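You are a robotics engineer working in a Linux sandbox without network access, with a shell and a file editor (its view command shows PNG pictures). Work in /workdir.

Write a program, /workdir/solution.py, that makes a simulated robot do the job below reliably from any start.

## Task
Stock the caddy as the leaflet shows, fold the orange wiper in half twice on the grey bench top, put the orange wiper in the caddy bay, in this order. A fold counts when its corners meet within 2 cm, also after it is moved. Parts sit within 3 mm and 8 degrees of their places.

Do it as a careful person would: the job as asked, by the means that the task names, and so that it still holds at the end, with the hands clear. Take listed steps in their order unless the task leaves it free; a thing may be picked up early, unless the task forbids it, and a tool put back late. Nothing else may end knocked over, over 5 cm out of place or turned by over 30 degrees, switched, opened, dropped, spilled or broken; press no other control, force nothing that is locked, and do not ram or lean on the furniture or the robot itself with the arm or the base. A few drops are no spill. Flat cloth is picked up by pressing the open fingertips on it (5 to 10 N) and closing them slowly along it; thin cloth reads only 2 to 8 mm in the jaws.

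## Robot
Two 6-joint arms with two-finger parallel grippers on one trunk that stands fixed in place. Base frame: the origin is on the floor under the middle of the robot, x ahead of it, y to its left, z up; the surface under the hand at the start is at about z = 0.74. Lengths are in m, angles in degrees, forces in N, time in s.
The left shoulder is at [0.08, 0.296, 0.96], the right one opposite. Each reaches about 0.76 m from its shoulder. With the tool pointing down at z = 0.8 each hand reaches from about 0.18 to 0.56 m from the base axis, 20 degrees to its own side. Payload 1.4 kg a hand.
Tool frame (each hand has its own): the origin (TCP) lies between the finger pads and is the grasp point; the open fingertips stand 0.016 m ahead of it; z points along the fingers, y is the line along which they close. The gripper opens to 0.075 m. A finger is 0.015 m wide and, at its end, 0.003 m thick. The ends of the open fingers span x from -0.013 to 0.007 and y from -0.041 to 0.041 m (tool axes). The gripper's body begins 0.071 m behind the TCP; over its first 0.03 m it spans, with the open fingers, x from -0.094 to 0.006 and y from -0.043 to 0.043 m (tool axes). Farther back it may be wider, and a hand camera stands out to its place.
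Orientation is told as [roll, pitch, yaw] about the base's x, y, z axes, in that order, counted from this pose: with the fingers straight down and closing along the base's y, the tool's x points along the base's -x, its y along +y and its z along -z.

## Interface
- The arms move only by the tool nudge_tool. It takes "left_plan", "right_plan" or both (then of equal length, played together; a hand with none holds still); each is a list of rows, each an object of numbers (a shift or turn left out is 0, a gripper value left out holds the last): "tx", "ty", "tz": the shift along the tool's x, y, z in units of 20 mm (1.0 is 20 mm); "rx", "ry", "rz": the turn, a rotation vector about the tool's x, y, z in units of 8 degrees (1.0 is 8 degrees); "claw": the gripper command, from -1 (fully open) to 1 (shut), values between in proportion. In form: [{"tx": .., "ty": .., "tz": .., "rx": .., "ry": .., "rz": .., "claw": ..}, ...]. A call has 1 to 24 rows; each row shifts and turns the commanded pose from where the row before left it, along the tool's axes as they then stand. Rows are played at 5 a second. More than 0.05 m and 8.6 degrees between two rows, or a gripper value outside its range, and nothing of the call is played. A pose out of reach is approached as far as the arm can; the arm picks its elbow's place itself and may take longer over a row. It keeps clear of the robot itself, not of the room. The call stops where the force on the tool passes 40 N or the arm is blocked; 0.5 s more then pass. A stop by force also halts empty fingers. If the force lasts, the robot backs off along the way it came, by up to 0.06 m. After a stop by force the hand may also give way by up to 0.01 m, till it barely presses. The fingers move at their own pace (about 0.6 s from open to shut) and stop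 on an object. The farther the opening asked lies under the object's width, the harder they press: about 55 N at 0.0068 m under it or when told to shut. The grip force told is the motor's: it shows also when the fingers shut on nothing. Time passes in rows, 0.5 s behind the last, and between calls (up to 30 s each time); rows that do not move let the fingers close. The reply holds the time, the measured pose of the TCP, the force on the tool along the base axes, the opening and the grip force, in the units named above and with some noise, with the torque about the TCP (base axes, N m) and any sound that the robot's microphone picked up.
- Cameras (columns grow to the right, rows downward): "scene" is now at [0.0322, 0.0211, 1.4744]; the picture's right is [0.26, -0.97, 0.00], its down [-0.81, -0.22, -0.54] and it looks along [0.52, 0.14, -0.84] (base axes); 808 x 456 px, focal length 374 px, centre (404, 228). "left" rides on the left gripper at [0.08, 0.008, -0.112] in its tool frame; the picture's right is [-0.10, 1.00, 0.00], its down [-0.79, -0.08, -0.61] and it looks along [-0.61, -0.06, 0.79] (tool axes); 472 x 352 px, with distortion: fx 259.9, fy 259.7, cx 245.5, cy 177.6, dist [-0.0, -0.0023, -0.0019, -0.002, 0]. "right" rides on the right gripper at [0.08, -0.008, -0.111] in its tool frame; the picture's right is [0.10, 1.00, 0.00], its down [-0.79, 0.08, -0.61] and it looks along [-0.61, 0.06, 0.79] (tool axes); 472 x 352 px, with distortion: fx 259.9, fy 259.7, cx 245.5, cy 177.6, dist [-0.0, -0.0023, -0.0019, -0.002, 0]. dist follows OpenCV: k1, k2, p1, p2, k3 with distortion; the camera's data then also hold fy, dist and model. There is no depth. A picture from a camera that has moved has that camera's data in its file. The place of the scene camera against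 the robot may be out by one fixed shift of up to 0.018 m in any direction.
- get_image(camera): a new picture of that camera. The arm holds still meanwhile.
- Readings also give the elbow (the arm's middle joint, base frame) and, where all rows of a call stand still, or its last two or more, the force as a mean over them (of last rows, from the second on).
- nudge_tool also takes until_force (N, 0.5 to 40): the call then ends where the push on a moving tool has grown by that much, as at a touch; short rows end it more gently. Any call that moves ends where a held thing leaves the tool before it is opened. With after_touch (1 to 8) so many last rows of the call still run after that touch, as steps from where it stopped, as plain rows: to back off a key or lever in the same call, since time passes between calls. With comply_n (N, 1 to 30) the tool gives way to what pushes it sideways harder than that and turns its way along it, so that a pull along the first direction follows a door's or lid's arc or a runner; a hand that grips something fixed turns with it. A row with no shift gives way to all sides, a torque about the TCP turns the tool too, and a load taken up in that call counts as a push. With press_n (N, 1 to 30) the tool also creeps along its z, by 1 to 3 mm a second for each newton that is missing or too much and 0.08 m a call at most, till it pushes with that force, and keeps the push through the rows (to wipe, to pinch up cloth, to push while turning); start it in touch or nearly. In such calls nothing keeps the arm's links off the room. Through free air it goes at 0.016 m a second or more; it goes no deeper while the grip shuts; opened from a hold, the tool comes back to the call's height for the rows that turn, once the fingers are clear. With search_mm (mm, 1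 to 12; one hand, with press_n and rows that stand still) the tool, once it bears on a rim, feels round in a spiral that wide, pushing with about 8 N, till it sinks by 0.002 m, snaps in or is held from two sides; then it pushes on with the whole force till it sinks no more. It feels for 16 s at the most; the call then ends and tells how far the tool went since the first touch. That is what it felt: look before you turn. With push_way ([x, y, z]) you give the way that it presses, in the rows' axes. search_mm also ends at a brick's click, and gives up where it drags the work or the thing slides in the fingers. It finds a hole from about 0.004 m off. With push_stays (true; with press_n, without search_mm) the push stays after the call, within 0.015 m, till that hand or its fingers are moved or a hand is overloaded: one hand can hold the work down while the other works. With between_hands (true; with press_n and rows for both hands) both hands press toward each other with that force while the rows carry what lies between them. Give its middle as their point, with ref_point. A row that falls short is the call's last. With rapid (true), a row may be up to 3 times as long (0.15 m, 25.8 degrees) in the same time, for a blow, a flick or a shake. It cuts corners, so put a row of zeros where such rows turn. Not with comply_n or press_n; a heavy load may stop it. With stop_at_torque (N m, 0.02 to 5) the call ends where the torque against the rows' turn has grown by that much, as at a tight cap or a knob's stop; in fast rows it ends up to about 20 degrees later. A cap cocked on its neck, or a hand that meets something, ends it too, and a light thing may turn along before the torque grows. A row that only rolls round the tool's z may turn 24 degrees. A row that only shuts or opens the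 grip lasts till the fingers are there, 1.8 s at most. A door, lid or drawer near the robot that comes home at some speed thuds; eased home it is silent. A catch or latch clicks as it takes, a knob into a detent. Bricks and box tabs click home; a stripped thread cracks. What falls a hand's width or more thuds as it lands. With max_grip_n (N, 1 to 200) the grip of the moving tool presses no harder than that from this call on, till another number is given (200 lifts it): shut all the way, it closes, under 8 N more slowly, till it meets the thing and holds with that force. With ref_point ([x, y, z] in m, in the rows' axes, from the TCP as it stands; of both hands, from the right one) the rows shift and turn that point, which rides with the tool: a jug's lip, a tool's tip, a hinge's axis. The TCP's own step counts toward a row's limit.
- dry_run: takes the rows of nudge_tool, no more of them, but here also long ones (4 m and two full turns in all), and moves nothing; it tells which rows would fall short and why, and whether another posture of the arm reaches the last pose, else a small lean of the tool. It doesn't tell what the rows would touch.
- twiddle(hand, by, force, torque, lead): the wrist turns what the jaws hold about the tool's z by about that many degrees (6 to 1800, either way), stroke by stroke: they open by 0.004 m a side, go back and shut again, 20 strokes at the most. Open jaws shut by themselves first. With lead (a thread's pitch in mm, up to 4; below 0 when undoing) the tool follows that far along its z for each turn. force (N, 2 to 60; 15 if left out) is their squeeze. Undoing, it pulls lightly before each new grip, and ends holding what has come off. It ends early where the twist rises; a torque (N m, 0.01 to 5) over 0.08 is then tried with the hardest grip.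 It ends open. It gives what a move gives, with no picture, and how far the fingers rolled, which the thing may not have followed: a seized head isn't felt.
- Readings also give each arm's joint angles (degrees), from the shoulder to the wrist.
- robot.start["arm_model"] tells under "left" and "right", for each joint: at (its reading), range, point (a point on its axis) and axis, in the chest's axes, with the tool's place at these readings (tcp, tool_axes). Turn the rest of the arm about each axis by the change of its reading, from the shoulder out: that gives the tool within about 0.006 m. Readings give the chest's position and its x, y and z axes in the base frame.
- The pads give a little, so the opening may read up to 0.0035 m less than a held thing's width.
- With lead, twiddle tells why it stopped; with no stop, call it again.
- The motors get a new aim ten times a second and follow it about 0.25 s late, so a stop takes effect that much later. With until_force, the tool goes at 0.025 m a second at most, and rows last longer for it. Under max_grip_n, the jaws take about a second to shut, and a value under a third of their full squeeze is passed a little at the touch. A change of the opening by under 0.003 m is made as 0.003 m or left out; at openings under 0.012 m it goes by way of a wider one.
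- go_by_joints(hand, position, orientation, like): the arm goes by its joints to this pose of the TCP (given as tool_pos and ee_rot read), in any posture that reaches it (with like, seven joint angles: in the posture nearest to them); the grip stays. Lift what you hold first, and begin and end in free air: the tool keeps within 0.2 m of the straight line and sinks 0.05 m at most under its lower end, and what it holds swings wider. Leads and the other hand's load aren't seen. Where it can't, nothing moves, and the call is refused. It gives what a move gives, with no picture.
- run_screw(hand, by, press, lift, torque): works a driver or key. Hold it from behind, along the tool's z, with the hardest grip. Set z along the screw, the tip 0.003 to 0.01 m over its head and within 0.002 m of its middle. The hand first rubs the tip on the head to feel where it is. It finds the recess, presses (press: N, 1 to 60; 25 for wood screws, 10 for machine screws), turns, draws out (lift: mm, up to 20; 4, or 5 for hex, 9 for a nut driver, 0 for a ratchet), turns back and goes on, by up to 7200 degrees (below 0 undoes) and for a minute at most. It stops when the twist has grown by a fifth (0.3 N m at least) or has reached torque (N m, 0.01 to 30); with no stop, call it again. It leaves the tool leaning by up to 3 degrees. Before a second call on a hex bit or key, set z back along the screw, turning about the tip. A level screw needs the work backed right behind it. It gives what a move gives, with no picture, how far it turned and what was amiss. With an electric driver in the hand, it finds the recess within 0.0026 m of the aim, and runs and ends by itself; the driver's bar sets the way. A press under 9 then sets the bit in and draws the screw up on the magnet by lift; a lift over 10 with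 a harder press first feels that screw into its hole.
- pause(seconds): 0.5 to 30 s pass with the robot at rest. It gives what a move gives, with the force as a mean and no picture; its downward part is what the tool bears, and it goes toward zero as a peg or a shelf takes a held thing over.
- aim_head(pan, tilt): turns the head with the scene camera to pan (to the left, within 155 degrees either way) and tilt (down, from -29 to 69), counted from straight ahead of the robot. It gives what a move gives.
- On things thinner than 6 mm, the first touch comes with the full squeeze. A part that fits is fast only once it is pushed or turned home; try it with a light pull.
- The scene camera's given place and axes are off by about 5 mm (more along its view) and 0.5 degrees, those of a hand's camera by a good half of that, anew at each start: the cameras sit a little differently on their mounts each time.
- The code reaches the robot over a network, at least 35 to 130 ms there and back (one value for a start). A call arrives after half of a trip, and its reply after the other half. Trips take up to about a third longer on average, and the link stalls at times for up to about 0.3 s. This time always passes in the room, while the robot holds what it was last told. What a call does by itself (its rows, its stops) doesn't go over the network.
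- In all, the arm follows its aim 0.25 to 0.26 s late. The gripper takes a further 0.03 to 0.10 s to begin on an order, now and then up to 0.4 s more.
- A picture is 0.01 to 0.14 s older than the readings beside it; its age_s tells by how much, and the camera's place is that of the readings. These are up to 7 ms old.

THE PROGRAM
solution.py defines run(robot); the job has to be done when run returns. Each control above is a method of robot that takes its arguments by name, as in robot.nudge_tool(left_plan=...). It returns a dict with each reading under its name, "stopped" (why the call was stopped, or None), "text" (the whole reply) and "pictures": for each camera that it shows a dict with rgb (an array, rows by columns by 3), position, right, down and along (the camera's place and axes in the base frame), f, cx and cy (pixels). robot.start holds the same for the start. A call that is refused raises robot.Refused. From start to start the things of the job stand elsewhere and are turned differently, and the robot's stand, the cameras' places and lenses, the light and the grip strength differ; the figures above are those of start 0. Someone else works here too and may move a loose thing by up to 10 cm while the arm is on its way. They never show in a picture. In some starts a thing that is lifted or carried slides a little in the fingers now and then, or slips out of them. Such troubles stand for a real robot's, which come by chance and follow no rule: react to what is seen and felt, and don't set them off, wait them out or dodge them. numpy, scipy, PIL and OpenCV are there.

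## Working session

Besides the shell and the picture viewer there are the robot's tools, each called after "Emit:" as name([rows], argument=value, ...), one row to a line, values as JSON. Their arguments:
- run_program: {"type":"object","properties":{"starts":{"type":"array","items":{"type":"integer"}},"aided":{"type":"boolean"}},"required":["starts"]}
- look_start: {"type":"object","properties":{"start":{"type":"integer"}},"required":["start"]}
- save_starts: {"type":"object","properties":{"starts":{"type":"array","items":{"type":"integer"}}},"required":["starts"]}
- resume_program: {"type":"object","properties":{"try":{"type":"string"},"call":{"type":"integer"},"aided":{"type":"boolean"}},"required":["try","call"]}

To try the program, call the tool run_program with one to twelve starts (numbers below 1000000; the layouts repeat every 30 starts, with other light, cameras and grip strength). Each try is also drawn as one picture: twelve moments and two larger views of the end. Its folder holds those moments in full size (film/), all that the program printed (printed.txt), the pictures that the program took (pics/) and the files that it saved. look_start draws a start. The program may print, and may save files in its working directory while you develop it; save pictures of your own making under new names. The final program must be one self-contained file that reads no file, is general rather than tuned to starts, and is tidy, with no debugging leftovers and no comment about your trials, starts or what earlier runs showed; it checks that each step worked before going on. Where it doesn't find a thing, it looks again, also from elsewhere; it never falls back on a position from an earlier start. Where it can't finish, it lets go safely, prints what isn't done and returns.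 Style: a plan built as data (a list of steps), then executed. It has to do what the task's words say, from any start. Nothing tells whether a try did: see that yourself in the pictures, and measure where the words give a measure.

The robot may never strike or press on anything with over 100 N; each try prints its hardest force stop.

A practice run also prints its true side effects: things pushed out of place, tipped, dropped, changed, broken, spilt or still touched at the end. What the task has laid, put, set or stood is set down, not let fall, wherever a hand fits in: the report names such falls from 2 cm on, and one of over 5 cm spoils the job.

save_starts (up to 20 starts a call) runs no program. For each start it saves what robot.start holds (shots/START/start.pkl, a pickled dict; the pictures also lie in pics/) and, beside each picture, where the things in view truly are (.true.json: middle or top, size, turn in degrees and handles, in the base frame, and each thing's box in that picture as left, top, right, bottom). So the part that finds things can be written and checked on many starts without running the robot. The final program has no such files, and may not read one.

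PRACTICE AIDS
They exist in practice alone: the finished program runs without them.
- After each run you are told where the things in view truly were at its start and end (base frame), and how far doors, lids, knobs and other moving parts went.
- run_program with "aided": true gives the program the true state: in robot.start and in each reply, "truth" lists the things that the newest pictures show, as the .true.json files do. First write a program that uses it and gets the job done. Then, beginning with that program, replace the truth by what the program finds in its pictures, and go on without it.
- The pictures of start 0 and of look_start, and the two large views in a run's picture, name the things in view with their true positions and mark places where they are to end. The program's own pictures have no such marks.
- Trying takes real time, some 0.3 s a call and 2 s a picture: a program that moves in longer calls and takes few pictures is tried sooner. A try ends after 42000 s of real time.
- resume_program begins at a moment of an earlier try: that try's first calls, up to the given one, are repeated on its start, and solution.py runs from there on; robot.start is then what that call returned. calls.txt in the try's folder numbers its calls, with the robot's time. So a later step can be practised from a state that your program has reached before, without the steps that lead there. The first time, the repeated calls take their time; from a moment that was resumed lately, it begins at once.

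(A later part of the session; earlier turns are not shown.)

```bash
cd /workdir/dev; cat src/66_folding.py
```

```text
# ---------------------------------------------------------------- folding the wiper

HALF_SIDE = WIPER_SIDE / 2
TAUT, GATHER_DEPTH = 0.003, {1: 0.032, 2: 0.036, 4: 0.044}
# Stations of a held edge: how far it is inward of its place, and how high.
DRAWING = [(0.292, 0.303), (0.231, 0.256), (0.165, 0.216), (0.099, 0.161), (0.05, 0.099), (0.017, 0.047), (0, 0.008)]
TRAILING = [(0.215, 0.165), (0.19, 0.128), (0.15, 0.112), (0.11, 0.095), (0.07, 0.068), (0.03, 0.035), (0, 0.012)]
INTO_BAY = [(0.1, 0.17), (0.1, 0.125), (0.085, 0.098), (0.06, 0.074), (0.03, 0.045), (0, 0.02)]
FLIPPING = [([(0.225, 0.045), (0.195, 0.078), (0.15, 0.098), (0.1, 0.09)], 15), ([(0.055, 0.06)], 30), ([(0.025, 0.04), (0.008, 0.026), (0, 0.014)], 45)]
END_GAP, SHORT = 0.045, 0.03


@dataclass
class Hem:
    """An edge of the wiper with a corner for each hand. The cloth lies ahead of it, or behind it if it is mirrored."""

    corners: dict
    mirrored: bool = False

    @classmethod
    def near(cls, outline, heading=180):
        """The side of a four-sided outline that faces a heading."""
        return cls({hand: outline.frame[(outline.frame @ level(heading - 45 * side)).argmax()] for hand, side in SIDE.items()})

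    @classmethod
    def running(cls, corner, heading, length, mirrored=False):
        return cls({"left": corner, "right": corner + length * level(heading)}, mirrored)

    @property
    def middle(self):
        return np.mean(list(self.corners.values()), 0)

    @property
    def length(self):
        return np.linalg.norm(self.corners["right"] - self.corners["left"])

    @property
    def along(self):
        return unit(self.corners["right"] - self.corners["left"])

    @property
    def inward(self):
        return np.cross(UP, self.along) * (-1 if self.mirrored else 1)


def smooth_hem(outline, far, depth, within):
    """The near or far hem, if it has its full length and the cloth lies smooth for a depth behind it."""
    for left, right in permutations(outline.corners, 2):
        hem = Hem({"left": left.point, "right": right.point}, far)
        offsets = (outline.points[outline.sure] - hem.middle) @ np.c_[hem.along, hem.inward]
        along, inward = offsets[offsets[:, 1] < depth].T
        flaws = [abs(hem.length - WIPER_SIDE), left.blunt, right.blunt, np.abs(np.minimum(HALF_SIDE - np.abs(along), inward)).max()]
        if hem.along[1] < -0.75 and max(flaws) < 0.1: dbg('hem', far, np.round(flaws, 3), round(outline.area / WIPER_SIDE**2, 2))  #dbg
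        if hem.along[1] < -0.75 and max(flaws) < within:
            return hem


def near_hem(outline, within=0.02):
    return smooth_hem(outline, False, 0.04, within)


def gather(edge, inward, facing, plies):
    """A pinch that takes all plies at a point of an edge: one fingertip pins them, the other sweeps along the bench."""
    opening = GATHER_DEPTH[plies] + 0.008
    place = at_height(edge + (opening / 2 - 0.008) * inward, BENCH_Z + 0.0005 + 0.0008 * plies)
    return Pinch(place, inward, opening, inward * opening / 2, facing, rise=0.0024 * plies - 0.001, weight=4.5)


def edge_gathers(hem, hand, plies=1):
    inside = SIDE[hand] * hem.along
    return [gather(hem.corners[hand] + gap * inside, hem.inward, facing * inside, plies) for facing, gap in ((1, 0.006), (-1, 0.021))]


def middle_pleats(line, hand):
    """Pleats that raise the end of a line across the cloth."""
    inside = SIDE[hand] * line.along
    return [Pinch(line.corners[hand] + gap * inside, level(heading_of(line.inward) + turn), facing=facing * inside, cost=(turn / 10) ** 2)
            for facing, gap in ((1, 0.01), (-1, 0.024)) for turn in (0, -15, 15, -30, 30) if facing == SIDE[hand]]


def hem_holds(room, hem, pinches_at):
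    """Holds for both hands at the ends of an edge, or None."""
    if hem is None or min(corner[0] for corner in hem.corners.values()) < room.front + 0.008:
        return None
    holds, cost = best_holds(room, {hand: pinches_at(hem, hand) for hand in SIDE})
    dbg('chosen', cost, holds and [(round(h.heading), h.lean) for h in holds.values()])  #dbg
    return holds if cost < 40 else None


def ends_on(outline, line):
    """A line across the cloth, with its ends on the outline."""
    along, across = ((outline.points - line.middle) @ np.c_[line.along, line.inward]).T
    ends = {hand: along[(np.abs(across) < 0.015) & (side * along < 0)] for hand, side in SIDE.items()}
    return Hem({hand: line.middle + line.along * np.median(np.r_[each, 0]) for hand, each in ends.items()})


def middle_line(room, outline):
    """The line across the middle of the open cloth, measured from the hem that trailed, and the holds for its ends; or None."""
    hem = room.trailed is not None and smooth_hem(outline, room.trailed == 0, HALF_SIDE + 0.02, 0.016)
    if hem:
        middle = ends_on(outline, Hem({hand: corner + HALF_SIDE * hem.inward + 0.003 * level(0) for hand, corner in hem.corners.items()}))
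        holds = hem_holds(room, middle, middle_pleats)
        return holds and (middle, holds)


def lies_flat(room, outline):
    """Whether the cloth lies open and square, where the hands can take it."""
    return bool(outline.area > 0.85 * WIPER_SIDE**2 and middle_line(room, outline))


def lies_halved(room, outline):
    return bool(outline.misfit(HALF_SIDE, WIPER_SIDE) < 0.022 and Hem.near(outline).length > 1.5 * HALF_SIDE)


def lies_quartered(room, outline):
    return outline.misfit(HALF_SIDE, HALF_SIDE) < 0.03


def lies_in_bay(room, outline):
    offsets = carry(np.linalg.inv(room.caddy), outline.points) - BAY_MIDDLE
    return outline.misfit(HALF_SIDE, HALF_SIDE) < 0.025 and np.abs(offsets[:, :2]).max() < BAY_HALF + 0.008


def corner_offsets(outline, hem, corner, depth, within=0.025):
    """How far inward of a hem's expected corner its edge and, for a depth, its side show; None for what is hidden."""
    offsets = (outline.points[outline.sure] - hem.corners[corner]) @ np.c_[hem.inward, SIDE[corner] * hem.along]
    found = [None, None]
    for axis, last in enumerate((0.075, depth)):
        run = offsets[:, 1 - axis] - (found[0] or 0)
        near = (np.abs(offsets[:, axis]) < within) & (run > 0.006) & (run < last)
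        if near.sum() > 10:
            found[axis] = np.median(offsets[near, axis])
    dbg('edge off', corner, found)  #dbg
    return found


def sight_edge(rig, edge, within=0.025, depth=0.045):
    """The edge with its corners where the hands' cameras show them."""
    corners = {}
    for hand, corner in edge.corners.items():
        across, along = corner_offsets(Outline(rig.look(hand), corner), edge, hand, depth, within)
        corners[hand] = corner + (across or 0) * edge.inward + (along or 0) * SIDE[hand] * edge.along
    return replace(edge, corners=corners)


def take_hem(rig, room, hem, holds, sighted=True):
    """Take an edge, sighted again from close by; tells the holds and where each lies from its corner, along the edge and inward."""
    if holds is None:
        raise Trouble("the hands cannot take the wiper where it lies")
    hover_over(rig, room, holds, 0.04)
    seen = sight_edge(rig, hem) if sighted else hem
    holds = close_on(rig, {hand: hold.moved(pose_of(seen.corners[hand] - hem.corners[hand])) for hand, hold in holds.items()})
    offsets = {hand: (hold.pinch.at(0) - seen.corners[hand]) @ np.c_[seen.along, seen.inward] for hand, hold in holds.items()}
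    return holds, {hand: offset - [SIDE[hand] * TAUT, 0] for hand, offset in offsets.items()}


def hinged(along):
    """The stiffness of hands that turn most easily about an edge."""
    return np.r_[6 - 5.5 * along[:2] ** 2, 3]


def tracks_over(place, offsets, stations):
    """Ways for both hands through stations: distances inward of their places on an edge, and heights."""
    return {hand: place.corners[hand] + offset @ [place.along, place.inward] + np.asarray(stations) @ [place.inward, UP] for hand, offset in offsets.items()}


def axes_of(holds):
    return {hand: hold.axes for hand, hold in holds.items()}


def hang_and_lay(rig, room, hem, axes, offsets, place, stations):
    """Lift a held edge to the first station over a place and go through the others; tells the hands' axes for that place."""
    turn = turn_about_z(wrapped(heading_of(place.along) - heading_of(hem.along)))
    axes, tracks = {hand: turn[:3, :3] @ each for hand, each in axes.items()}, tracks_over(place, offsets, stations)
    carry_wiper(rig, room, {hand: track[0] for hand, track in tracks.items()}, axes, stiffness=hinged(unit(hem.along + place.along)))
    rig.look('scene'); FE('hanging')  #dbg
    lead_wiper(rig, room, {hand: track[1:] for hand, track in tracks.items()}, axes, stiffness=hinged(place.along))
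    return axes


def open_along(rig, way, weight, opening=0.04, hands=SIDE):
    """Open the hands while they move along a way by half of their opening, and lift them."""
    [rig.look(hand) for hand in hands]; FE('down')  #dbg
    openings = line(0.003, opening, 8)
    rig.press({hand: [shifted(rig.arms[hand].pose, each / 2 * way) for each in openings] for hand in hands},
              dict.fromkeys(hands, [weight * (0.7 * way - UP)] * len(openings)), dict.fromkeys(hands, openings))
    lift_off(rig, dict.fromkeys(hands, weight), 0.045)


def draw_back(rig, room, near, holds):
    """Hang the open cloth from its near hem and lay it out toward the robot."""
    place = Hem.running(working_corner(room) + [0.006, 0.015, 0], -92, WIPER_SIDE)
    holds, offsets = take_hem(rig, room, near, holds)
    axes = hang_and_lay(rig, room, near, axes_of(holds), offsets, place, DRAWING)
    ends = tracks_over(place, offsets, [0, BENCH_Z - WIPER_Z])
    touch_down(rig, {hand: at_tip(end, axes[hand]) for hand, end in ends.items()}, dict.fromkeys(SIDE, 3.0))
    open_along(rig, -place.inward, 3.0)
    room.trailed = 0


def fold_first(rig, room, outline):
    """Lift the cloth by its middle line until the halves hang, and lay them down with their corners toward the robot."""
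    middle, holds = middle_line(room, outline)
    place = Hem.running(working_corner(room) + [0.15, -0.015, 0], -90, WIPER_SIDE, mirrored=True)
    holds, offsets = take_hem(rig, room, middle, holds, sighted=False)
    hang_and_lay(rig, room, middle, axes_of(holds), offsets, place, TRAILING)
    open_along(rig, -place.inward, 0.0)


def sight_corner(rig, hem, corner, within=0.025, depth=0.045):
    """The edge moved to where the right hand's camera shows one of its corners."""
    across, along = corner_offsets(Outline(rig.look("right"), hem.corners[corner]), hem, corner, depth, within)
    shift = (across or 0) * hem.inward + (along or 0) * SIDE[corner] * hem.along
    return replace(hem, corners={each: point + shift for each, point in hem.corners.items()})


def take_right_edge(rig, room, outline, gap, plies):
    """Gather the cloth's right edge at a gap from its near corner; tells the hand's axes and the gap as it came about."""
    edge = Hem.near(outline, -90)
    pinch = gather(edge.corners["left"] + gap * edge.along, edge.inward, edge.along, plies)
    holds = choose_holds(room, {"right": [pinch]}, rig.arms["left"].balls)
    hover_over(rig, room, holds, 0.04)
    seen = sight_corner(rig, edge, "left")
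    hold = close_on(rig, {"right": holds["right"].moved(pose_of(seen.middle - edge.middle))})["right"]
    return hold.axes, (hold.pinch.at(0) - seen.corners["left"]) @ edge.along


def rolled(axes, angle):
    """Axes of a hand that has turned about the edge that it holds, its back toward the right."""
    return Rotation.from_rotvec(angle * level(heading_of(axes[:, 1]) - 90), degrees=True).as_matrix() @ axes


def slip_off(rig):
    """Open the right hand a little and draw its fingers back, out from under the edge that they held."""
    rig.look('right'); FE('down')  #dbg
    rig.shift({"right": 0 * UP}, jaws={"right": 0.016}, rest=2)
    rig.shift({"right": -0.05 * rig.arms["right"].pose[:3, 2]}, step=0.01)


def fold_second(rig, room, outline):
    """Take the doubled cloth's right end and bring it over onto the left one."""
    goal = Hem.near(outline, 90)
    axes, gap = take_right_edge(rig, room, outline, END_GAP, 2)
    for stations, roll in FLIPPING:
        track = goal.corners["right"] - gap * goal.along + (np.array(stations) + [SHORT, 0]) @ [goal.inward, UP]
        lead_wiper(rig, room, {"right": track}, {"right": rolled(axes, -roll)}, stiffness=hinged(goal.along), step=0.02, rest=2)
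        rig.look('scene'); W('flip')  #dbg
        if stations is not FLIPPING[-1][0]:
            goal = sight_corner(rig, goal, "right", 0.025, 0.03)
    rig.settle({"right": at_tip(track[-1], rig.arms["right"].pose[:3, :3])}, within=0.003, tries=1)
    dbg('aims', goal.corners["right"], track[-1], tips(rig))  #dbg
    slip_off(rig)


def stow_wiper(rig, room, outline):
    """Hang the folded cloth from its second crease and lay it out in the bay, from left to right."""
    edge = Hem.near(outline, -90)
    axes, gap = take_right_edge(rig, room, outline, edge.length / 2 - 0.01, 4)
    place = Hem.running(at_height(carry(room.caddy, BAY_MIDDLE + [-edge.length / 2, -0.045, 0]), BAY_Z), heading_of(room.caddy[:3, 0]), edge.length)
    axes = {"right": rolled(turn_about_z(heading_of(place.along) - heading_of(edge.along))[:3, :3] @ axes, 35)}
    track = place.corners["left"] + gap * place.along + np.array(INTO_BAY) @ [place.inward, UP]
    carry_wiper(rig, room, {"right": track[0]}, axes, stiffness=hinged(place.along))
    rig.look('scene'); rig.look('right'); FE('hanging')  #dbg
    lead_wiper(rig, room, {"right": track[1:]}, axes, stiffness=hinged(place.along), step=0.02)
    slip_off(rig)
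```

```bash
cd /workdir/dev; cat src/60_wiper.py src/62_handling.py
```

```text
# ---------------------------------------------------------------- seeing the wiper

WIPER_SIDE = 0.292
WIPER_Z = BENCH_Z + 0.002
WIPER_CHART = Chart((0.10, -0.85), (0.90, 0.40), 0.001)


def wiper_cover(view):
    """For each pixel the share that the wiper takes up."""
    red, green, blue = np.moveaxis(view.smooth + 5, -1, 0)
    orange = (red > 2.0 * blue) & (red > 1.45 * green) & (green > 1.27 * blue)
    core = ndimage.binary_opening(orange, np.ones((4, 4)))
    if core.sum() < 250:
        raise Trouble("the wiper is not seen")
    warm = view.rgb[..., 1] - view.rgb[..., 2]
    usual = blurred(warm * core, 4) / np.maximum(blurred(core, 4), 1e-6)
    usual = np.where(ndimage.binary_dilation(core, iterations=12), usual, np.inf)
    return np.where(core, 1, np.clip(warm / np.maximum(usual, 0.5 * np.median(warm[core])), 0, 1)).astype(np.float32)


@dataclass
class Corner:
    """Where two straight stretches of an outline meet: their directions from there, their lengths."""

    point: np.ndarray
    ways: np.ndarray
    lengths: np.ndarray
    blunt: float
    index: int

    @property
    def angle(self):
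        return np.degrees(np.arccos(self.ways[0] @ self.ways[1]))


def line_through(points):
    """The middle and direction of the line that fits points, and their greatest distance from it."""
    offsets = points - points.mean(0)
    way = np.linalg.svd(offsets, full_matrices=False)[2][0]
    return points.mean(0), way * np.sign(way @ offsets[-1]), np.abs(np.cross(offsets, way)[:, 2]).max()


def crossing(a, a_way, b, b_way):
    return a + a_way * np.cross(b - a, b_way)[2] / np.cross(a_way, b_way)[2]


class Outline:
    """The wiper's outline as if it all lay at one height, counter-clockwise from above.

    With near, it is the outline of the piece that shows most around that point.
    """

    def __init__(self, view, near=None, z=WIPER_Z):
        pixels = view.project(WIPER_CHART.points(z))
        self.seen = ~cover(view, grow=3, arms=False)(WIPER_CHART.points(z))
        mask = (view.sample(pixels, blurred(wiper_cover(view), 0.5)) > 0.5) & self.seen
        around = True if near is None else np.linalg.norm(WIPER_CHART.points(near[2]) - near, axis=-1) < 0.07
        self.mask = ndimage.binary_fill_holes(largest_patch(mask, around))
        if self.mask.sum() < 1000:
            raise Trouble("the wiper is not on the bench")
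        border = cv2.findContours(self.mask.astype(np.uint8), cv2.RETR_EXTERNAL, cv2.CHAIN_APPROX_NONE)[0][0]
        places = ndimage.gaussian_filter1d(WIPER_CHART.place(border[:, 0, ::-1]), 1.5, axis=0, mode="wrap")
        run = np.cumsum(np.linalg.norm(places - np.roll(places, 1, 0), axis=1))
        even = np.arange(0, run[-1], 0.001)
        self.points = np.c_[np.stack([np.interp(even, run, each) for each in places.T], 1), np.full(len(even), z)]
        self.sure = WIPER_CHART.read(ndimage.minimum_filter(self.seen, 7), self.points) > 0.5
        self.sure &= ~cover(view)(self.points)
        self.area = self.mask.sum() * WIPER_CHART.cell**2
        self.middle = at_height(WIPER_CHART.place(np.argwhere(self.mask).mean(0)), z)

    def farthest(self, heading):
        return self.points[(self.points @ level(heading)).argmax()]

    def inward_at(self, tip):
        """The heading from a tip of the outline into the cloth."""
        return heading_of(self.points[np.linalg.norm(self.points - tip, axis=1) < 0.03].mean(0) - tip)

    @cached_property
    def depth(self):
        return ndimage.distance_transform_edt(self.mask) * WIPER_CHART.cell

    @cached_property
    def corners(self):
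        before, after = (unit(np.roll(self.points, shift, 0) - self.points) for shift in (20, -20))
        bend = np.degrees(np.arctan2(np.cross(-before, after)[:, 2], -(before * after).sum(1)))
        corners = []
        for index in np.flatnonzero((bend == ndimage.maximum_filter1d(bend, 41, mode="wrap")) & (bend > 45)):
            sides = [(index + way * np.arange(8, 320)) % len(bend) for way in (1, -1)]
            if not all(self.sure[side[5:22]].all() for side in sides):
                continue
            lengths = [max(n for n in range(20, 313, 4) if n == 20 or line_through(self.points[side[:n]])[2] < 0.004)
                       for side in sides]
            (a, a_way, _), (b, b_way, _) = (line_through(self.points[side[:min(n, 50)]]) for side, n in zip(sides, lengths))
            point = crossing(a, a_way, b, b_way)
            corners.append(Corner(point, np.array([a_way, b_way]), (np.array(lengths) + 8) / 1000,
                                  np.linalg.norm(self.points - point, axis=1).min(), index))
        return corners

    @cached_property
    def frame(self):
        """The corners of the four straight lines that fit best, counter-clockwise."""
        corners = np.c_[cv2.boxPoints(cv2.minAreaRect(self.points[:, :2].astype(np.float32))), [self.middle[2]] * 4]
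        corners = corners[np.argsort(heading_of(corners - self.middle))]
        for reach in (0.04, 0.015, 0.008):
            lines = []
            for start, side in zip(corners, np.roll(corners, -1, 0) - corners):
                share = (self.points - start) @ side / (side @ side)
                near = (np.abs(share - 0.5) < 0.42) & (np.abs(np.cross(self.points - start, unit(side))[:, 2]) < reach)
                lines.append(line_through(self.points[near])[:2] if near.sum() > 20 else (start, unit(side)))
            corners = np.array([crossing(*lines[k - 1], *lines[k]) for k in range(4)])
        return corners

    def misfit(self, length, width):
        """By how much the outline departs from a rectangle of this size."""
        sides = np.roll(self.frame, -1, 0) - self.frame
        lengths = np.linalg.norm(sides, axis=1)
        outside = np.cross(self.points[:, None] - self.frame, unit(sides))[..., 2].max(1)
        skew = abs(unit(sides[0] - sides[2]) @ (sides[1] - sides[3])) / 2
        dbg('misfit', lengths, round(outside.max(), 4), round(outside.min(), 4), round(skew, 4))  #dbg
        return max(min(np.abs(lengths - np.roll([length, width] * 2, k)).max() for k in (0, 1)),
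                   outside.max(), -outside.min() / 2, skew / 2)


# ---------------------------------------------------------------- handling the wiper

PLEAT_OPENING = 0.040
SHUT = 0.0
# Openings of the jaws: empty, the least with a good hold, the most with one ply, the most with any cloth.
EMPTY, THINNEST, ONE_PLY, THICKEST = 0.0002, 0.0008, 0.0031, 0.018


@dataclass
class Pinch:
    """A grip on flat cloth: the place between the open fingertips and the way from the first to the second.

    Fingertips that stand on the cloth draw its top ply into a pleat; on the bench astride a corner they
    gather all plies. The hand moves by drift while its fingers close. facing, if given,
    tells which way round the hand has to stand. The second fingertip stands higher than the first by rise.
    """

    place: np.ndarray
    way: np.ndarray
    opening: float = PLEAT_OPENING
    drift: np.ndarray = field(default_factory=lambda: np.zeros(3))
    facing: np.ndarray = None
    cost: float = 0.0
    rise: float = 0.0
    weight: float = 7.0
    most_lean: int = 55

    def at(self, opening):
        return self.place + self.drift * max(1 - opening / self.opening, 0)

    def moved(self, motion):
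        turn = motion[:3, :3]
        return replace(self, place=carry(motion, self.place), way=turn @ self.way, drift=turn @ self.drift,
                       facing=None if self.facing is None else turn @ self.facing)


@dataclass
class Hold:
    """A pinch and the hand's heading and lean for it."""

    pinch: Pinch
    heading: float
    lean: float
    cost: float = 0.0

    @property
    def axes(self):
        return tool_axes(self.heading, self.lean)

    def pose(self, opening=FULL_OPENING):
        roll = np.cross(self.pinch.way, UP) * self.pinch.rise / np.clip(opening + 0.003, 0.016, self.pinch.opening)
        return at_tip(self.pinch.at(opening), Rotation.from_rotvec(roll).as_matrix() @ self.axes)

    def moved(self, motion):
        return replace(self, pinch=self.pinch.moved(motion), heading=self.heading + heading_of(motion[:3, 0]))


def taking(start, turn, end):
    """The level motion that takes one point to another and turns about it."""
    return pose_of(end) @ turn_about_z(turn) @ pose_of(-start)


def tips(rig, hands=SIDE):
    return {hand: tip_of(rig.arms[hand].pose) for hand in hands}


def holds_for(room, hand, pinch, motions):
    """The ways in which a hand can take a pinch and undo it after motions, each with the arm's balls there."""
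    holds = [Hold(replace(pinch, facing=level(heading)), heading, lean, pinch.cost + (lean / 25) ** 2)
             for heading in wrapped(heading_of(pinch.way) + np.array([-90, 90])) for lean in range(-20, pinch.most_lean + 1, 5)
             if pinch.facing is None or pinch.facing @ level(heading) > -1e-6]
    poses = np.array([[hold.pose(), hold.pose(0), shifted(hold.pose(), 0.04 * UP)] for hold in holds])
    poses = np.concatenate([poses] + [motion @ poses for motion in motions], 1)
    points, axes = poses[..., :3, 3], poses[..., :3, :3]
    fits = room.arms[hand].reaches(points, axes, 0.012, 5).all(1)
    twists = wrapped(heading_of(axes[..., 1]) - 90 - heading_of(points - arm_root(hand)))
    balls = [arm_balls(hand, points[:, k], axes[:, k], pinch.opening * (k % 3 != 1)) for k in range(poses.shape[1])]
    costs = crowding(np.min([room.clearance(each) for each in balls], 0), 0.015) + ((twists / 70) ** 4).max(1)
    return [(replace(holds[k], cost=holds[k].cost + costs[k]), [(middles[k], radii) for middles, radii in balls])
            for k in np.flatnonzero(fits & (costs < 100))]


def best_holds(room, pinches, idle=None, motions=()):
    """The cheapest holds, out of several pinches for each hand, that keep the arms apart; and their cost.

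    idle holds the balls of an arm that stays where it is.
    """
    options = [[option for pinch in some for option in holds_for(room, hand, pinch, motions)] for hand, some in pinches.items()]
    choices = [(sum(hold.cost for hold, _ in each), *zip(*each)) for each in product(*options)]
    best, least = None, 200
    for cost, holds, balls in sorted(choices, key=lambda choice: choice[0]):
        if cost < least:
            cost += crowding(min(map(balls_apart, balls[0], repeat(idle) if idle else balls[1])) - 0.012, 0.025)
        if cost < least:
            best, least = dict(zip(pinches, holds)), cost
    return best, least


def choose_holds(room, pinches, idle=None, motions=()):
    holds, cost = best_holds(room, pinches, idle, motions)
    if holds is None:
        raise Trouble("the hands cannot take the wiper where it lies")
    dbg('chosen', round(cost, 1), [(round(h.heading), h.lean, h.pinch.place[:2]) for h in holds.values()])  #dbg
    return holds


def hover_over(rig, room, holds, height):
    travel(rig, room, {hand: shifted(hold.pose(), height * UP) for hand, hold in holds.items()},
           jaws={hand: hold.pinch.opening for hand, hold in holds.items()})


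def touch_down(rig, poses, weights):
    """Bring fingertips straight down until they press with their weights; returns how far off they are."""
    rig.settle({hand: shifted(pose, 0.009 * UP) for hand, pose in poses.items()}, within=0.002, step=0.02)
    rig.press({hand: [shifted(pose, z * UP) for z in (0.006, 0.003, 0.001, 0, 0)] for hand, pose in poses.items()},
              {hand: [-share * weights[hand] * UP for share in (0, 0, 0, 0.5, 1)] for hand in poses})
    misses = {hand: tips(rig)[hand] - tip_of(pose) for hand, pose in poses.items()}
    dbg('touch', {hand: (np.round(1e3 * misses[hand], 1), rig.arms[hand].force) for hand in poses})  #dbg
    return {hand: np.clip(miss, (-0.01, -0.01, -0.004), (0.01, 0.01, 0.03)) for hand, miss in misses.items()}


def lift_off(rig, weights, height=0.025, opening=None):
    """Take the weights off the fingertips before they rise, so that they do not skid."""
    rises, shares = (0, 0, 0.003, 0.01, height), (0.6, 0.2, 0, 0, 0)
    rig.press({hand: [shifted(rig.arms[hand].pose, rise * UP) for rise in rises] for hand in weights},
              {hand: [-share * weight * UP for share in shares] for hand, weight in weights.items()},
              None if opening is None else dict.fromkeys(weights, [opening] * len(rises)))


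def close_on(rig, holds):
    """Press the fingertips on the cloth, close them along it and lift; returns the holds as they came about."""
    weights = {hand: hold.pinch.weight for hand, hold in holds.items()}
    misses = touch_down(rig, {hand: hold.pose() for hand, hold in holds.items()}, weights)
    for until, push in ((0.014, 3.3), (SHUT, 1.6)):
        for _ in range(3):
            count = int(max(max(rig.arms[hand].opening for hand in holds) - until, 0) / 0.0036) + 1
            openings = {hand: line(rig.arms[hand].opening, until, count) for hand in holds}
            ways = {hand: [shifted(hold.pose(each), misses[hand]) if hold.pinch.drift.any() else hold.pose() for each in openings[hand]]
                    for hand, hold in holds.items()}
            forces = {hand: [push * unit(hold.pinch.drift) - weights[hand] * UP] * count for hand, hold in holds.items()}
            if not rig.press(ways, forces, openings):
                break
    lift_off(rig, weights, opening=SHUT)
    [rig.look(hand) for hand in holds]; W('closed')  #dbg
    dbg('closed', [rig.arms[hand].opening for hand in holds])  #dbg
    if not all(THINNEST <= rig.arms[hand].opening < THICKEST for hand in holds):
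        raise Trouble("the fingers did not catch the wiper")
    return {hand: hold.moved(pose_of(at_height(misses[hand], 0))) for hand, hold in holds.items()}


def lead_wiper(rig, room, tracks, ends, shares=None, step=0.025, **options):
    """Lead fingertips along equally long lists of points while the hands turn toward end axes."""
    wishes = {}
    for hand, track in tracks.items():
        start = rig.arms[hand].pose
        end = at_tip(track[-1], ends[hand])
        shares = line(0, 1, len(track)) if shares is None else shares
        wishes[hand] = [at_tip(point, turning(hand, start, end, share)) for point, share in zip(track, shares)]
    follow(rig, room, wishes, step=step, **options)
    if any(rig.arms[hand].opening < EMPTY for hand in tracks):
        raise Trouble("the wiper slipped out of the fingers")


def line(start, end, count):
    return np.linspace(start, end, count + 1)[1:]


def carry_wiper(rig, room, tops, axes, **options):
    """Lift the held cloth and bring the fingertips to their tops, turning it on the way."""
    starts = tips(rig, tops)
    first, last = (np.mean(list(each.values()), 0) for each in (starts, tops))
    shares = line(0, 1, 10)
    late, early = np.clip(1.6 * shares - 0.6, 0, 1), np.minimum(2 * shares, 1)
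    across, up = (late, early) if last[2] > first[2] + 0.05 else (shares, shares**3)
    middles = first + (last - first) * np.c_[across, across, up]
    tracks = {}
    for hand in tops:
        out, goal = starts[hand] - first, tops[hand] - last
        turns = heading_of(out) + wrapped(heading_of(goal) - heading_of(out)) * across
        spans = line(np.linalg.norm(out[:2]), np.linalg.norm(goal[:2]), len(shares))
        tracks[hand] = middles + level(turns) * spans[:, None] + shares[:, None] * goal[2] * UP
    lead_wiper(rig, room, tracks, axes, across, step=0.03, rest=3, **options)


def span_of(rig):
    return np.linalg.norm(np.subtract(*tips(rig).values()))


def park(rig, room, hands=SIDE):
    travel(rig, room, {hand: park_pose(hand) for hand in hands})


def let_go(rig, room, hands=SIDE):
    """Bring held cloth down well within the bench's edge, open the hands and take them out of the way."""
    holding = {hand: tip for hand, tip in tips(rig, hands).items() if rig.arms[hand].opening < THICKEST and tip[2] > WIPER_Z + 0.035}
    with suppress(Trouble):
        if holding:
            inward = max(room.front + 0.15 - min(tip[0] for tip in holding.values()), 0) * level(0)
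            tracks = {hand: [tip + inward / 2, *line(tip + inward, at_height(tip + inward, WIPER_Z + 0.02), 4)] for hand, tip in holding.items()}
            lead_wiper(rig, room, tracks, {hand: rig.arms[hand].pose[:3, :3] for hand in holding})
    rig.shift(dict.fromkeys(hands, 0.003 * UP), jaws=dict.fromkeys(hands, PLEAT_OPENING), rest=2)
    park(rig, room, hands)
```

```bash
cd /workdir/dev; cat src/64_spreading.py; cat dbg.py
```

```text
# ---------------------------------------------------------------- spreading the wiper out

SIDE_GAP = 0.04
TIP_DEPTH = 0.019
DIAGONAL = WIPER_SIDE * np.sqrt(2)
# Ways of fingertips that lay cloth out, from hanging free to lying: the distance to go and the height, in lengths of the cloth.
LONG_WAY = [(1.22, 1.1), (1.02, 0.93), (0.79, 0.78), (0.53, 0.53), (0.27, 0.27)]


def working_corner(room):
    """Where the near left corner of the wiper is to lie: beside the caddy, in reach of both hands."""
    return np.array([max(room.front + 0.015, 0.275), min(room.caddy[1, 3] - CADDY_HALF[1] - SIDE_GAP, 0), WIPER_Z])


def pleats_near(room, outline, tip, hem=None, inset=0.011):
    """For some directions, or along a hem, the pleat nearest to a tip that has both fingertips on the cloth."""
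    places = Chart(tip - 0.1, tip + 0.1, 0.002).points(WIPER_Z).reshape(-1, 3)
    places[:, 0] = np.maximum(places[:, 0], max(room.front + 0.012, 0.262))
    pinches, inward = [], outline.inward_at(tip)
    headings = inward + np.arange(-75, 90, 30) if hem is None else [heading_of(hem * (hem @ level(inward)))]
    for way in level(np.array(headings)):
        draw = way * PLEAT_OPENING / 2
        inside = np.minimum(*(WIPER_CHART.read(outline.depth, places + side * draw) for side in (-1, 1)))
        costs = np.linalg.norm(places - tip, axis=1) + 5 * np.maximum(inset - inside, 0)
        pinches.append(Pinch(places[costs.argmin()], way, drift=draw, cost=costs.min() / 0.01))
    return pinches


def gathers_near(room, outline, tip):
    """For some directions the pinch that stands astride a tip and pushes its edges together."""
    offsets = outline.points[np.linalg.norm(outline.points - tip, axis=1) < 0.03] - tip
    pinches = []
    for turn, facing in product((0, -15, 15, -30, 30), (1, -1)):
        ahead, across = level(outline.inward_at(tip) + turn + np.array([0, 90]))
        depth = TIP_DEPTH - 0.004 * facing
        sides = offsets[offsets @ ahead < depth + 0.002] @ across
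        place = at_height(tip + (depth - 0.008) * ahead + across * (sides.min() + sides.max()) / 2, BENCH_Z)
        pinches.append(Pinch(place, across, max(np.ptp(sides), 0.02) + 0.016, 0.008 * ahead, facing * ahead,
                             (turn / 12) ** 2, weight=4.5))
    return pinches


def take_tips(rig, room, outline, wanted, pinches_near):
    """Pinch tips of the outline where a look from close by shows them; tells the heading of the cloth from each hand's own."""
    idle = next((arm.balls for hand, arm in rig.arms.items() if hand not in wanted), None)
    pinches = {hand: pinches_near(room, outline, tip) for hand, tip in wanted.items()}
    holds = choose_holds(room, pinches, idle)
    hover_over(rig, room, holds, 0.06)
    for hand, tip in wanted.items():
        closer = Outline(rig.look(hand), holds[hand].pinch.place)
        near = np.linalg.norm(closer.points - tip, axis=1) < 0.035
        if not near.any():
            raise Trouble("the wiper is not where it was")
        nearest = np.flatnonzero(near)[(closer.points[near] @ level(outline.inward_at(tip))).argmin()]
        dbg('closer', hand, tip[:2], np.round(1e3 * (closer.points[nearest] - tip)[:2]), closer.sure[nearest])  #dbg
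        if closer.sure[nearest] and pinches_near is gathers_near:
            pinches[hand] = gathers_near(room, closer, closer.points[nearest])
        elif closer.sure[nearest]:
            pinches[hand] = [pinch.moved(pose_of(closer.points[nearest] - tip)) for pinch in pinches[hand]]
        pinches[hand] = [replace(pinch, facing=level(holds[hand].heading)) for pinch in pinches[hand]
                         if pinch.facing is None or pinch.facing @ level(holds[hand].heading) > 0]
    holds = choose_holds(room, pinches, idle)
    hover_over(rig, room, holds, 0.03)
    close_on(rig, holds)
    return {hand: outline.inward_at(tip) - holds[hand].heading for hand, tip in wanted.items()}


def take_one_ply(rig, room, hand, heading, choices):
    """Pinch the tip that points toward a heading; again and in other ways while that takes no ply or several."""
    for left, pinches_near in reversed(list(enumerate(reversed(choices)))):
        outline = Outline(rig.look("scene"))
        try:
            twists = take_tips(rig, room, outline, {hand: outline.farthest(heading)}, pinches_near)
            if rig.arms[hand].opening < ONE_PLY or not left:
                return twists
        except Trouble:
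            if not left:
                raise
        let_go(rig, room, [hand])


def track_to(end, heading, length, way):
    return np.array([at_height(end - length * back * level(heading), WIPER_Z + length * up) for back, up in way] + [end])


def stretch(rig):
    """Draw the hands apart until the cloth between them is taut."""
    gain = 1
    while gain > 0.011 and span_of(rig) < DIAGONAL - 0.03:
        before = span_of(rig)
        rig.shift({"right": 0.022 * level(-90)}, step=0.012)
        gain = span_of(rig) - before
        dbg('stretch', round(before, 3), round(gain, 3), [arm.force[1] for arm in rig.arms.values()], [arm.opening for arm in rig.arms.values()])  #dbg


def lay_out(rig, room, twists, end, heading, length):
    """Lift held cloth of a length until it hangs free and draw it out toward a heading, with the hands turned to let it trail.

    The left hand, or else the right one, comes down at the end; two hands keep the cloth taut between them.
    """
    track, both = track_to(end, heading, length, LONG_WAY), len(twists) == 2
    track[0, 2] = max(track[0, 2], WIPER_Z + 0.31)
    aside, axes = {"left": 0 * UP, "right": both * span_of(rig) * level(-90)}, {}
    for hand, twist in twists.items():
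        radials = heading_of(track + aside[hand] - arm_root(hand))
        trail, most = heading + 180 + 45 * both * SIDE[hand] * np.cos(np.radians(heading)), 100 - np.ptp(radials) / 2
        axes[hand] = tool_axes(radials.mean() + np.clip(wrapped(trail - twist - radials.mean()), -most, most), 0)
    carry_wiper(rig, room, {hand: track[0] + aside[hand] for hand in twists}, axes)
    if both:
        stretch(rig)
        aside["right"] = (span_of(rig) - 0.004) * level(-90)
    rig.look('scene'); W('hanging')  #dbg
    lead_wiper(rig, room, {hand: track[1:] + aside[hand] for hand in twists}, axes)


def lay_hem(rig, room, twists, heading):
    """Lay cloth that both hands hold by a hem out flat, away from the robot or toward it, and let go."""
    lay_out(rig, room, twists, working_corner(room) + ([0.29, -0.02, 0.02] if heading == 0 else [0.02, -0.03, 0.015]), heading, 0.255)
    let_go(rig, room)
    room.trailed = 180 - heading


def unfold(rig, room, heading):
    """Open the cloth corner by corner: what trails behind when it is drawn out is one of its own corners."""
    start, length = working_corner(room) + 0.015 * UP, DIAGONAL - TIP_DEPTH
    for count in range(5):
        twists = take_one_ply(rig, room, "right", heading, (gathers_near, pleats_near))
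        lay_out(rig, room, twists, start + [0.12, -0.07 - length, 0], -90, length - 0.02)
        offsets = Outline(rig.look("scene")).points - tips(rig)["right"]
        trailing = offsets[np.linalg.norm(offsets, axis=1).argmax()]
        heading = heading_of(trailing)
        dbg('# drawn', np.linalg.norm(trailing)); W('drawn')  #dbg
        if np.linalg.norm(trailing) > length - 0.055 - 0.015 * count:
            break
        let_go(rig, room)
    else:
        raise Trouble("the wiper does not fall open")
    twists |= take_one_ply(rig, room, "left", heading, (gathers_near, pleats_near))
    lay_out(rig, room, twists, start + [0.02, -0.03, 0], 180, DIAGONAL / 2)
    let_go(rig, room, ["right"])
    rig.look('scene'); dbg('# triangle'); W('triangle')  #dbg
    twists |= take_one_ply(rig, room, "right", 0, [partial(pleats_near, inset=inset) for inset in (0.02, 0.04, 0.011)])
    lay_hem(rig, room, twists, 0)


def tip_cost(room, corner):
    """How little a tip of the outline promises to be one of the cloth's own corners."""
    return corner.blunt / 0.01 + abs(corner.angle - 90) / 20 + 0.03 / corner.lengths.min() + 5 * (corner.point[0] < room.front)


def rate_hem(room, outline, left, right):
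    """How little two tips promise to be the ends of one hem, and the heading that the cloth is best laid out to from them."""
    span = right.point - left.point
    count = (right.index - left.index) % len(outline.points)
    rims = np.split(np.roll(outline.points, -left.index, 0) - left.point, [count])
    near, far = (np.abs(np.cross(rim, unit(span))[:, 2]).max() for rim in rims)
    cost = min(near, far) / 0.015 + abs(np.linalg.norm(span) - WIPER_SIDE) / 0.02 + tip_cost(room, left) + tip_cost(room, right)
    return cost + (wrapped(heading_of(span) + 90) / 70) ** 4 + 4 * (near < far), 180 * (near < far)


def hem_to_smooth(room, outline):
    """The heading and the ends for the most promising hem that the hands can take, or None."""
    hems = [(*rate_hem(room, outline, *pair), *(corner.point for corner in pair)) for pair in permutations(outline.corners, 2)]
    for cost, heading, left, right in sorted(hems, key=lambda hem: hem[0]):
        dbg('hem cost', round(cost, 1), heading, left, right)  #dbg
        if cost > 11 or outline.area < 0.04:
            return None
        if best_holds(room, {hand: pleats_near(room, outline, tip, right - left) for hand, tip in zip(SIDE, (left, right))})[0]:
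            return heading, left, right


def fetch_back(rig, room, outline):
    """Take cloth that lies on the caddy, or where its tips cannot be had, to the free part of the bench."""
    places = outline.middle + np.r_[np.zeros((1, 3)), 0.04 * level(np.arange(0, 360, 60))] + 0.006 * UP
    pleats = [Pinch(place, level(heading), cost=1e3 * np.sum((place - outline.middle) ** 2))
              for place in places[WIPER_CHART.read(outline.depth, places) > 0.015] for heading in range(0, 180, 30)]
    holds = choose_holds(room, {"right": pleats}, rig.arms["left"].balls)
    hover_over(rig, room, holds, 0.05)
    close_on(rig, holds)
    lay_out(rig, room, {"right": 90 - holds["right"].heading}, working_corner(room) + [0.12, -0.3, 0.015], -90, 0.22)
    let_go(rig, room)


def spread_wiper(rig, room, outline):
    """One go at getting the cloth flat, by the means that its outline and the goes so far suggest."""
    room.trailed = None
    near, hem, goes = near_hem(outline, 0.03), hem_to_smooth(room, outline), room.goes
    holds = near and outline.area > 0.45 * WIPER_SIDE**2 and hem_holds(room, near, edge_gathers)
    if outline.middle[1] > room.caddy[1, 3] - CADDY_HALF[1] or goes[-3:] == ["unfold"] * 3:
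        goes.append("fetch")
        fetch_back(rig, room, outline)
    elif holds and goes[-3:] != ["draw back"] * 3:
        goes.append("draw back")
        draw_back(rig, room, near, holds)
    elif hem and goes[-3:] != ["smooth"] * 3:
        goes.append("smooth")
        heading, left, right = hem
        twists = take_tips(rig, room, outline, {"left": left, "right": right}, partial(pleats_near, hem=right - left))
        lay_hem(rig, room, twists, heading)
    else:
        best = min(outline.corners, key=lambda corner: tip_cost(room, corner), default=None)
        goes.append("unfold")
        unfold(rig, room, heading_of(best.point - outline.middle) if goes[:-1] and best else -125)
# ---- dev only
import pickle as _pk, time as _time, os as _os
np.set_printoptions(precision=4, suppress=True, linewidth=200)
class _D: n=0; t0=_time.time(); truth={}; calls=0; time=0; on=True; last=None; tag=''
def dbg(*a):
    if _D.on: print(f'[{_time.time()-_D.t0:.0f}s c{_D.calls} t{_D.time}]',*a,file=open('log.txt','a'))
    else: print(*a)
def dbg_move(rig,hand,reply,options):
    arm=rig.arms[hand]
    print(f'c{_D.calls} t{reply["time"]}',hand,'at',arm.point,'off',np.round((arm.read[:3,3]-pose_at(hand,arm.aim)[:3,3])*1e3,1),np.round(arm.angles-arm.aim,2),'F',arm.force,'open',arm.opening,options,reply['stopped'],
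          [l for l in reply['text'].split('\n') if not l.startswith(('left_','right_','time:','chest','head pan')) and 'joints allow' not in l],file=open('moves.txt','a'))
def dbg_view(rig,camera,view):
    view.n=_D.n; d=dict(vars(view)); d['rgb']=np.clip(np.round(view.rgb),0,255).astype(np.uint8)
    view.n=_D.n
    _pk.dump(dict(view=d,cam=camera,truth=_D.truth,calls=_D.calls),open(f'v{_D.n:03d}_{camera}.pkl','wb')); _D.n+=1
def dbg_save(name,**k):
    if _D.on: _pk.dump(k,open(f's{_D.n:03d}_{name}.pkl','wb'))
def dbg_img(name,im):
    if _D.on: cv2.imwrite(f'i{_D.n:03d}_{name}.png',np.clip(im,0,255).astype(np.uint8)[...,::-1])
class Rec:
    def __init__(s,r):
        s._r=r; s.start=r.start; s.Refused=r.Refused; s._t(r.start)
    def _t(s,rep):
        _D.last=rep; _D.time=rep.get('time',_D.time)
        _D.truth={**_D.truth,**{t['name']:t for t in rep.get('truth') or []}}
    def __getattr__(s,n):
        def f(**k):
            rep=getattr(s._r,n)(**k); _D.calls+=1; s._t(rep); return rep
        return f
def load_view(f):
    d=_pk.load(open(f,'rb')); v=View.__new__(View); v.arms_in_view=[]; vars(v).update(d['view']); v.rgb=v.rgb.astype(np.float32); v.truth=d['truth']; v.cam=d['cam']; v.calls=d['calls']; v.n=f[-14:]
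    if int(f.split('/')[-2].split('_')[0])<=136 and v.tool is not None: v.pose=shifted(v.pose,-0.001*UP); v.tool=shifted(v.tool,-0.001*UP)
    return v
def start_sig(robot):
    p=robot.start['pictures']; return tuple(np.round(np.r_[p['scene']['position'],robot.start['head pan, tilt']],3).tolist())
def dev_setup(robot,park=True):
    rig=Rig(robot); sig=start_sig(robot) if 'left' in robot.start.get('pictures',{}) else None
    if park:
        rig.swing({h:park_pose(h) for h in SIDE}); rig.take(robot.aim_head(pan=0,tilt=57))
    if sig in _CAL or (sig is None and _USE):
        c=_CAL[sig or _USE]
        for h,a in rig.arms.items(): a.errors,a.camera_error=map(np.array,c['arms'][h])
        rig.scene_error=np.array(c['scene']); caddy=np.array(c['caddy'])
    else:
        view=rig.look('scene'); seen=find_caddy(view)
        caddy=calibrate(rig,find_room(view,rig.arms))
        rig.scene_error=fit_scene_camera(view,caddy,seen)
    dbg_save('cal',sig=sig,caddy=caddy,arms={h:(a.errors,a.camera_error) for h,a in rig.arms.items()},scene=rig.scene_error)
    _D.caddy=caddy
    return rig,caddy
def mine(points): return np.array(points)
def W(tag=''):
    if 'orange wiper' not in _D.truth: return
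    w=_D.truth['orange wiper']; c=mine(w['own_corners']); dbg('wiper',tag,np.round(c,3).tolist(),w['lies_open'],w['top_z'],'sides',np.round(np.linalg.norm(c-np.roll(c,1,0),axis=1),3)); return c
def dev_room(caddy,arms=None):
    cx,cy=caddy[:2,3]
    lx,ly=_D.truth['leaflet']['centre'][:2] if 'leaflet' in _D.truth else (cx+0.35,cy-0.08)
    return Room(arms or {h:Arm(h) for h in SIDE},caddy,cx-0.19,cy+0.385,pose_of([lx,ly,BENCH_Z])@turn_about_z(_D.truth['leaflet']['yaw']+90 if 'leaflet' in _D.truth else 0)@small_motion([-0.097,0,0,0,np.radians(LEAFLET_LEAN),0]),{**{k:Part(k,at_height(carry(caddy,k.socket),BAY_Z)) for k in KINDS},**{k.name:Part(k,at_height(_D.truth[k.name]['centre'],BENCH_Z)) for k in KINDS if k.name in _D.truth}})
def FE(tag):
    c=W(tag)
    if c is None: return
    d=lambda i,j:np.linalg.norm(c[i]-c[j]); dbg(tag,'fold1 err',np.round(min([d(0,1),d(2,3)],[d(0,3),d(1,2)],key=max),4),'all',round(max(d(i,j) for i in range(4) for j in range(i)),4))
def survey(rig,tag):
    o=Outline(rig.look('scene')); dbg('#',tag,round(o.area,4)); dbg('tips',[(np.round(c.point[:2],3).tolist(),round(c.angle),c.lengths.tolist(),round(float(c.blunt),3)) for c in o.corners]); FE('# '+tag); return o
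def SE(tag):
    c=W(tag)
    if c is None: return
    pairs=min([(0,1),(3,2)],[(0,3),(1,2)],key=lambda ps:max(np.linalg.norm(c[i]-c[j]) for i,j in ps))
    u=unit(at_height(c[list(pairs[0])].mean(0)-c[list(pairs[1])].mean(0),0)); u*=np.sign(u[0]); w=np.cross(u,UP)
    dbg('strip errors (along, out)',[(np.round(c[i,:2],3).tolist(),np.round(1e3*np.array([(c[i]-c[j])@u,(c[i]-c[j])@w,c[i,2]-c[j,2]])).tolist()) for i,j in pairs])

def true_of(room,kind):
    t=_D.truth.get(kind.name); c=_D.truth.get('care caddy')
    if not t or not c: return None
    M=getattr(_D,'M',None)
    if M is None: M=_D.M=_D.caddy@np.linalg.inv(caddy_pose(*c['centre'][:2],c['yaw']+90))
    return carry(M,t['centre']),t['tilt']
def dbg_part(tag,view,room,part,*a):
    t=true_of(room,part.kind)
    dbg(tag,getattr(view,'n',''),part.kind.name,np.round(a,2),*(() if t is None else ('err',np.round(1e3*(part.middle-t[0]),1),'tilt',round(part.tilt,1),t[1])))

def dbg_sink(tag,rig,room,seat):
    a=rig.arms['left']; p=room.held.moved(a.pose); t=true_of(room,seat.kind); fw=unit(np.cross(UP,a.pose[:3,1]))*-1; R=np.array([fw,np.cross(UP,fw),UP])
    dbg(tag,seat.kind.name[:6],'est',np.round(1e3*R@(p.foot-seat.foot),1),*(() if t is None else ('true',np.round(1e3*R@(t[0]-seat.kind.seat(_D.caddy).middle),1),'tilt',t[1])),'F',np.round(R@a.force,1),'lean',round(np.degrees(np.arccos(-a.pose[2,2]))))
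```

```bash
cd /workdir/runs; ls | tail -22 | tr '\n' ' '; echo; for R in $(ls -d 13[5-9]_* 140_*); do grep -E "(hanging|down|# fold1) fold1 err|strip errors" $R/log.txt | sed -E 's/^\[[0-9]*s (c[0-9]*) t[0-9.]*\]/\1/; s/ all.*//; s/fold1 err//; s/strip errors .along, out.//' | grep -B3 -A1 "# fold1" | cut -c1-150 | sed "s/^/$R /"; done | grep -v -- "--" | head -70; cat ../dev/f1.py
```

```text
136_start22 136_start25 136_start3 136_start4 136_start5 136_start6 136_start7 137_start0 137_start1 137_start10 137_start15 137_start2 137_start22 137_start25 137_start3 137_start4 137_start5 137_start6 137_start7 138_start22 139_start22 140_start22 
135_start4 c14 hanging  [0.0139 0.0228]
135_start4 c17 down  [0.0111 0.018 ]
135_start4 c21 # fold1  [0.0101 0.019 ]
135_start4 c21  [([0.292, -0.324], [1.0, 1.0, -10.0]), ([0.311, -0.029], [2.0, 19.0, 0.0])]
137_start0 c92 hanging  [0.0315 0.0276]
137_start0 c95 down  [0.0282 0.026 ]
137_start0 c99 # fold1  [0.0288 0.0257]
137_start0 c99  [([0.286, -0.291], [3.0, -28.0, 6.0]), ([0.289, 0.004], [1.0, -25.0, 6.0])]
137_start0 c260 down  [0.234  0.2371]
137_start0 c275 hanging  [0.026  0.0157]
137_start0 c278 down  [0.0221 0.0144]
137_start0 c282 # fold1  [0.0212 0.0146]
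137_start0 c282  [([0.328, -0.302], [10.0, -17.0, -9.0]), ([0.309, -0.012], [14.0, -3.0, -1.0])]
137_start10 c300 down  [0.267 0.233]
137_start10 c316 hanging  [0.0195 0.0288]
137_start10 c319 down  [0.0311 0.0402]
137_start10 c323 # fold1  [0.0292 0.0394]
137_start10 c323  [([0.36, -0.381], [0.0, 29.0, -3.0]), ([0.37, -0.087], [-1.0, 39.0, 5.0])]
137_start22 c134 down  [0.2583 0.264 ]
137_start22 c148 hanging  [0.0077 0.0151]
137_start22 c151 down  [0.0058 0.0073]
137_start22 c155 # fold1  [0.0058 0.0075]
137_start22 c155  [([0.308, -0.084], [3.0, 5.0, 0.0]), ([0.304, -0.38], [5.0, 4.0, -4.0])]
137_start7 c147 down  [0.2634 0.2672]
137_start7 c163 hanging  [0.0114 0.0108]
137_start7 c166 down  [0.0158 0.0102]
137_start7 c170 # fold1  [0.0168 0.0104]
137_start7 c170  [([0.301, -0.29], [-5.0, -1.0, -16.0]), ([0.313, 0.006], [3.0, 6.0, -8.0])]
138_start22 c16 hanging  [0.0192 0.0099]
138_start22 c19 down  [0.0046 0.0135]
138_start22 c23 # fold1  [0.0046 0.0132]
138_start22 c23  [([0.334, -0.23], [2.0, 4.0, -1.0]), ([0.627, -0.201], [-0.0, -13.0, -2.0])]
139_start22 c13 hanging  [0.0171 0.0114]
139_start22 c16 down  [0.0078 0.0162]
139_start22 c20 # fold1  [0.0072 0.0163]
139_start22 c20  [([0.293, -0.228], [-4.0, -6.0, 0.0]), ([0.588, -0.2], [-5.0, -15.0, -2.0])]
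140_start22 c14 hanging  [0.0122 0.0198]
140_start22 c17 down  [0.0304 0.017 ]
140_start22 c21 # fold1  [0.0304 0.017 ]
140_start22 c21  [([0.326, -0.089], [15.0, 27.0, 0.0]), ([0.308, -0.384], [16.0, 5.0, -3.0])]
import re,glob,sys,numpy as np,ast
np.set_printoptions(precision=0,suppress=True,linewidth=200)
for f in sorted(sum([glob.glob(f'../runs/{r}*/log.txt') for r in sys.argv[1:]],[])):
    L=open(f).read().split('\n'); M=open(f.replace('log','moves')).read().split('\n')
    for i,l in enumerate(L):
        if 'RESULT fold1' not in l: continue
        j=max([k for k in range(i) if 'RESULT' in L[k] or '# start' in L[k]] or [0])
        C=lambda l:np.array(ast.literal_eval(re.search(r'\[\[.*\]\]',l)[0]))
        before=C([x for x in L[:j+1] if 'wiper #' in x][-1])
        seg=L[j:i]; get=lambda t:[x for x in seg if t in x]
        if not get('wiper hanging'): continue
        hang=C(get('wiper hanging')[0]); down=C(get('wiper down')[0]); end=C(get('wiper # fold1')[0])
        c=int(re.search(r' c(\d+)',get('touch')[0])[1])
        P={}
        for m in M:
            if m.startswith(f'c{c} '): P[m.split()[2]]=np.array([float(x) for x in re.search(r'at \[(.*?)\]',m)[1].split()])
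        o=np.argsort(-before[:,1]); out=[]
        for h,ids in (('left',o[:2]),('right',o[2:])):
            n,fa=ids[np.argsort(before[ids,0])]; u=before[fa]-before[n]; Ln=np.linalg.norm(u); u/=Ln
            out.append(f"{h[0]} len {1e3*Ln:.0f} near {1e3*(P[h]-before[n])@u:.0f} far {1e3*(before[fa]-P[h])@u:.0f} hang(n-f) {1e3*(hang[n]-hang[fa])} end {1e3*(end[n]-end[fa])}")
        print(f.split('/')[2],'c',c,get('closed [0')[0].split('closed')[1][:18],' | '.join(out))
```

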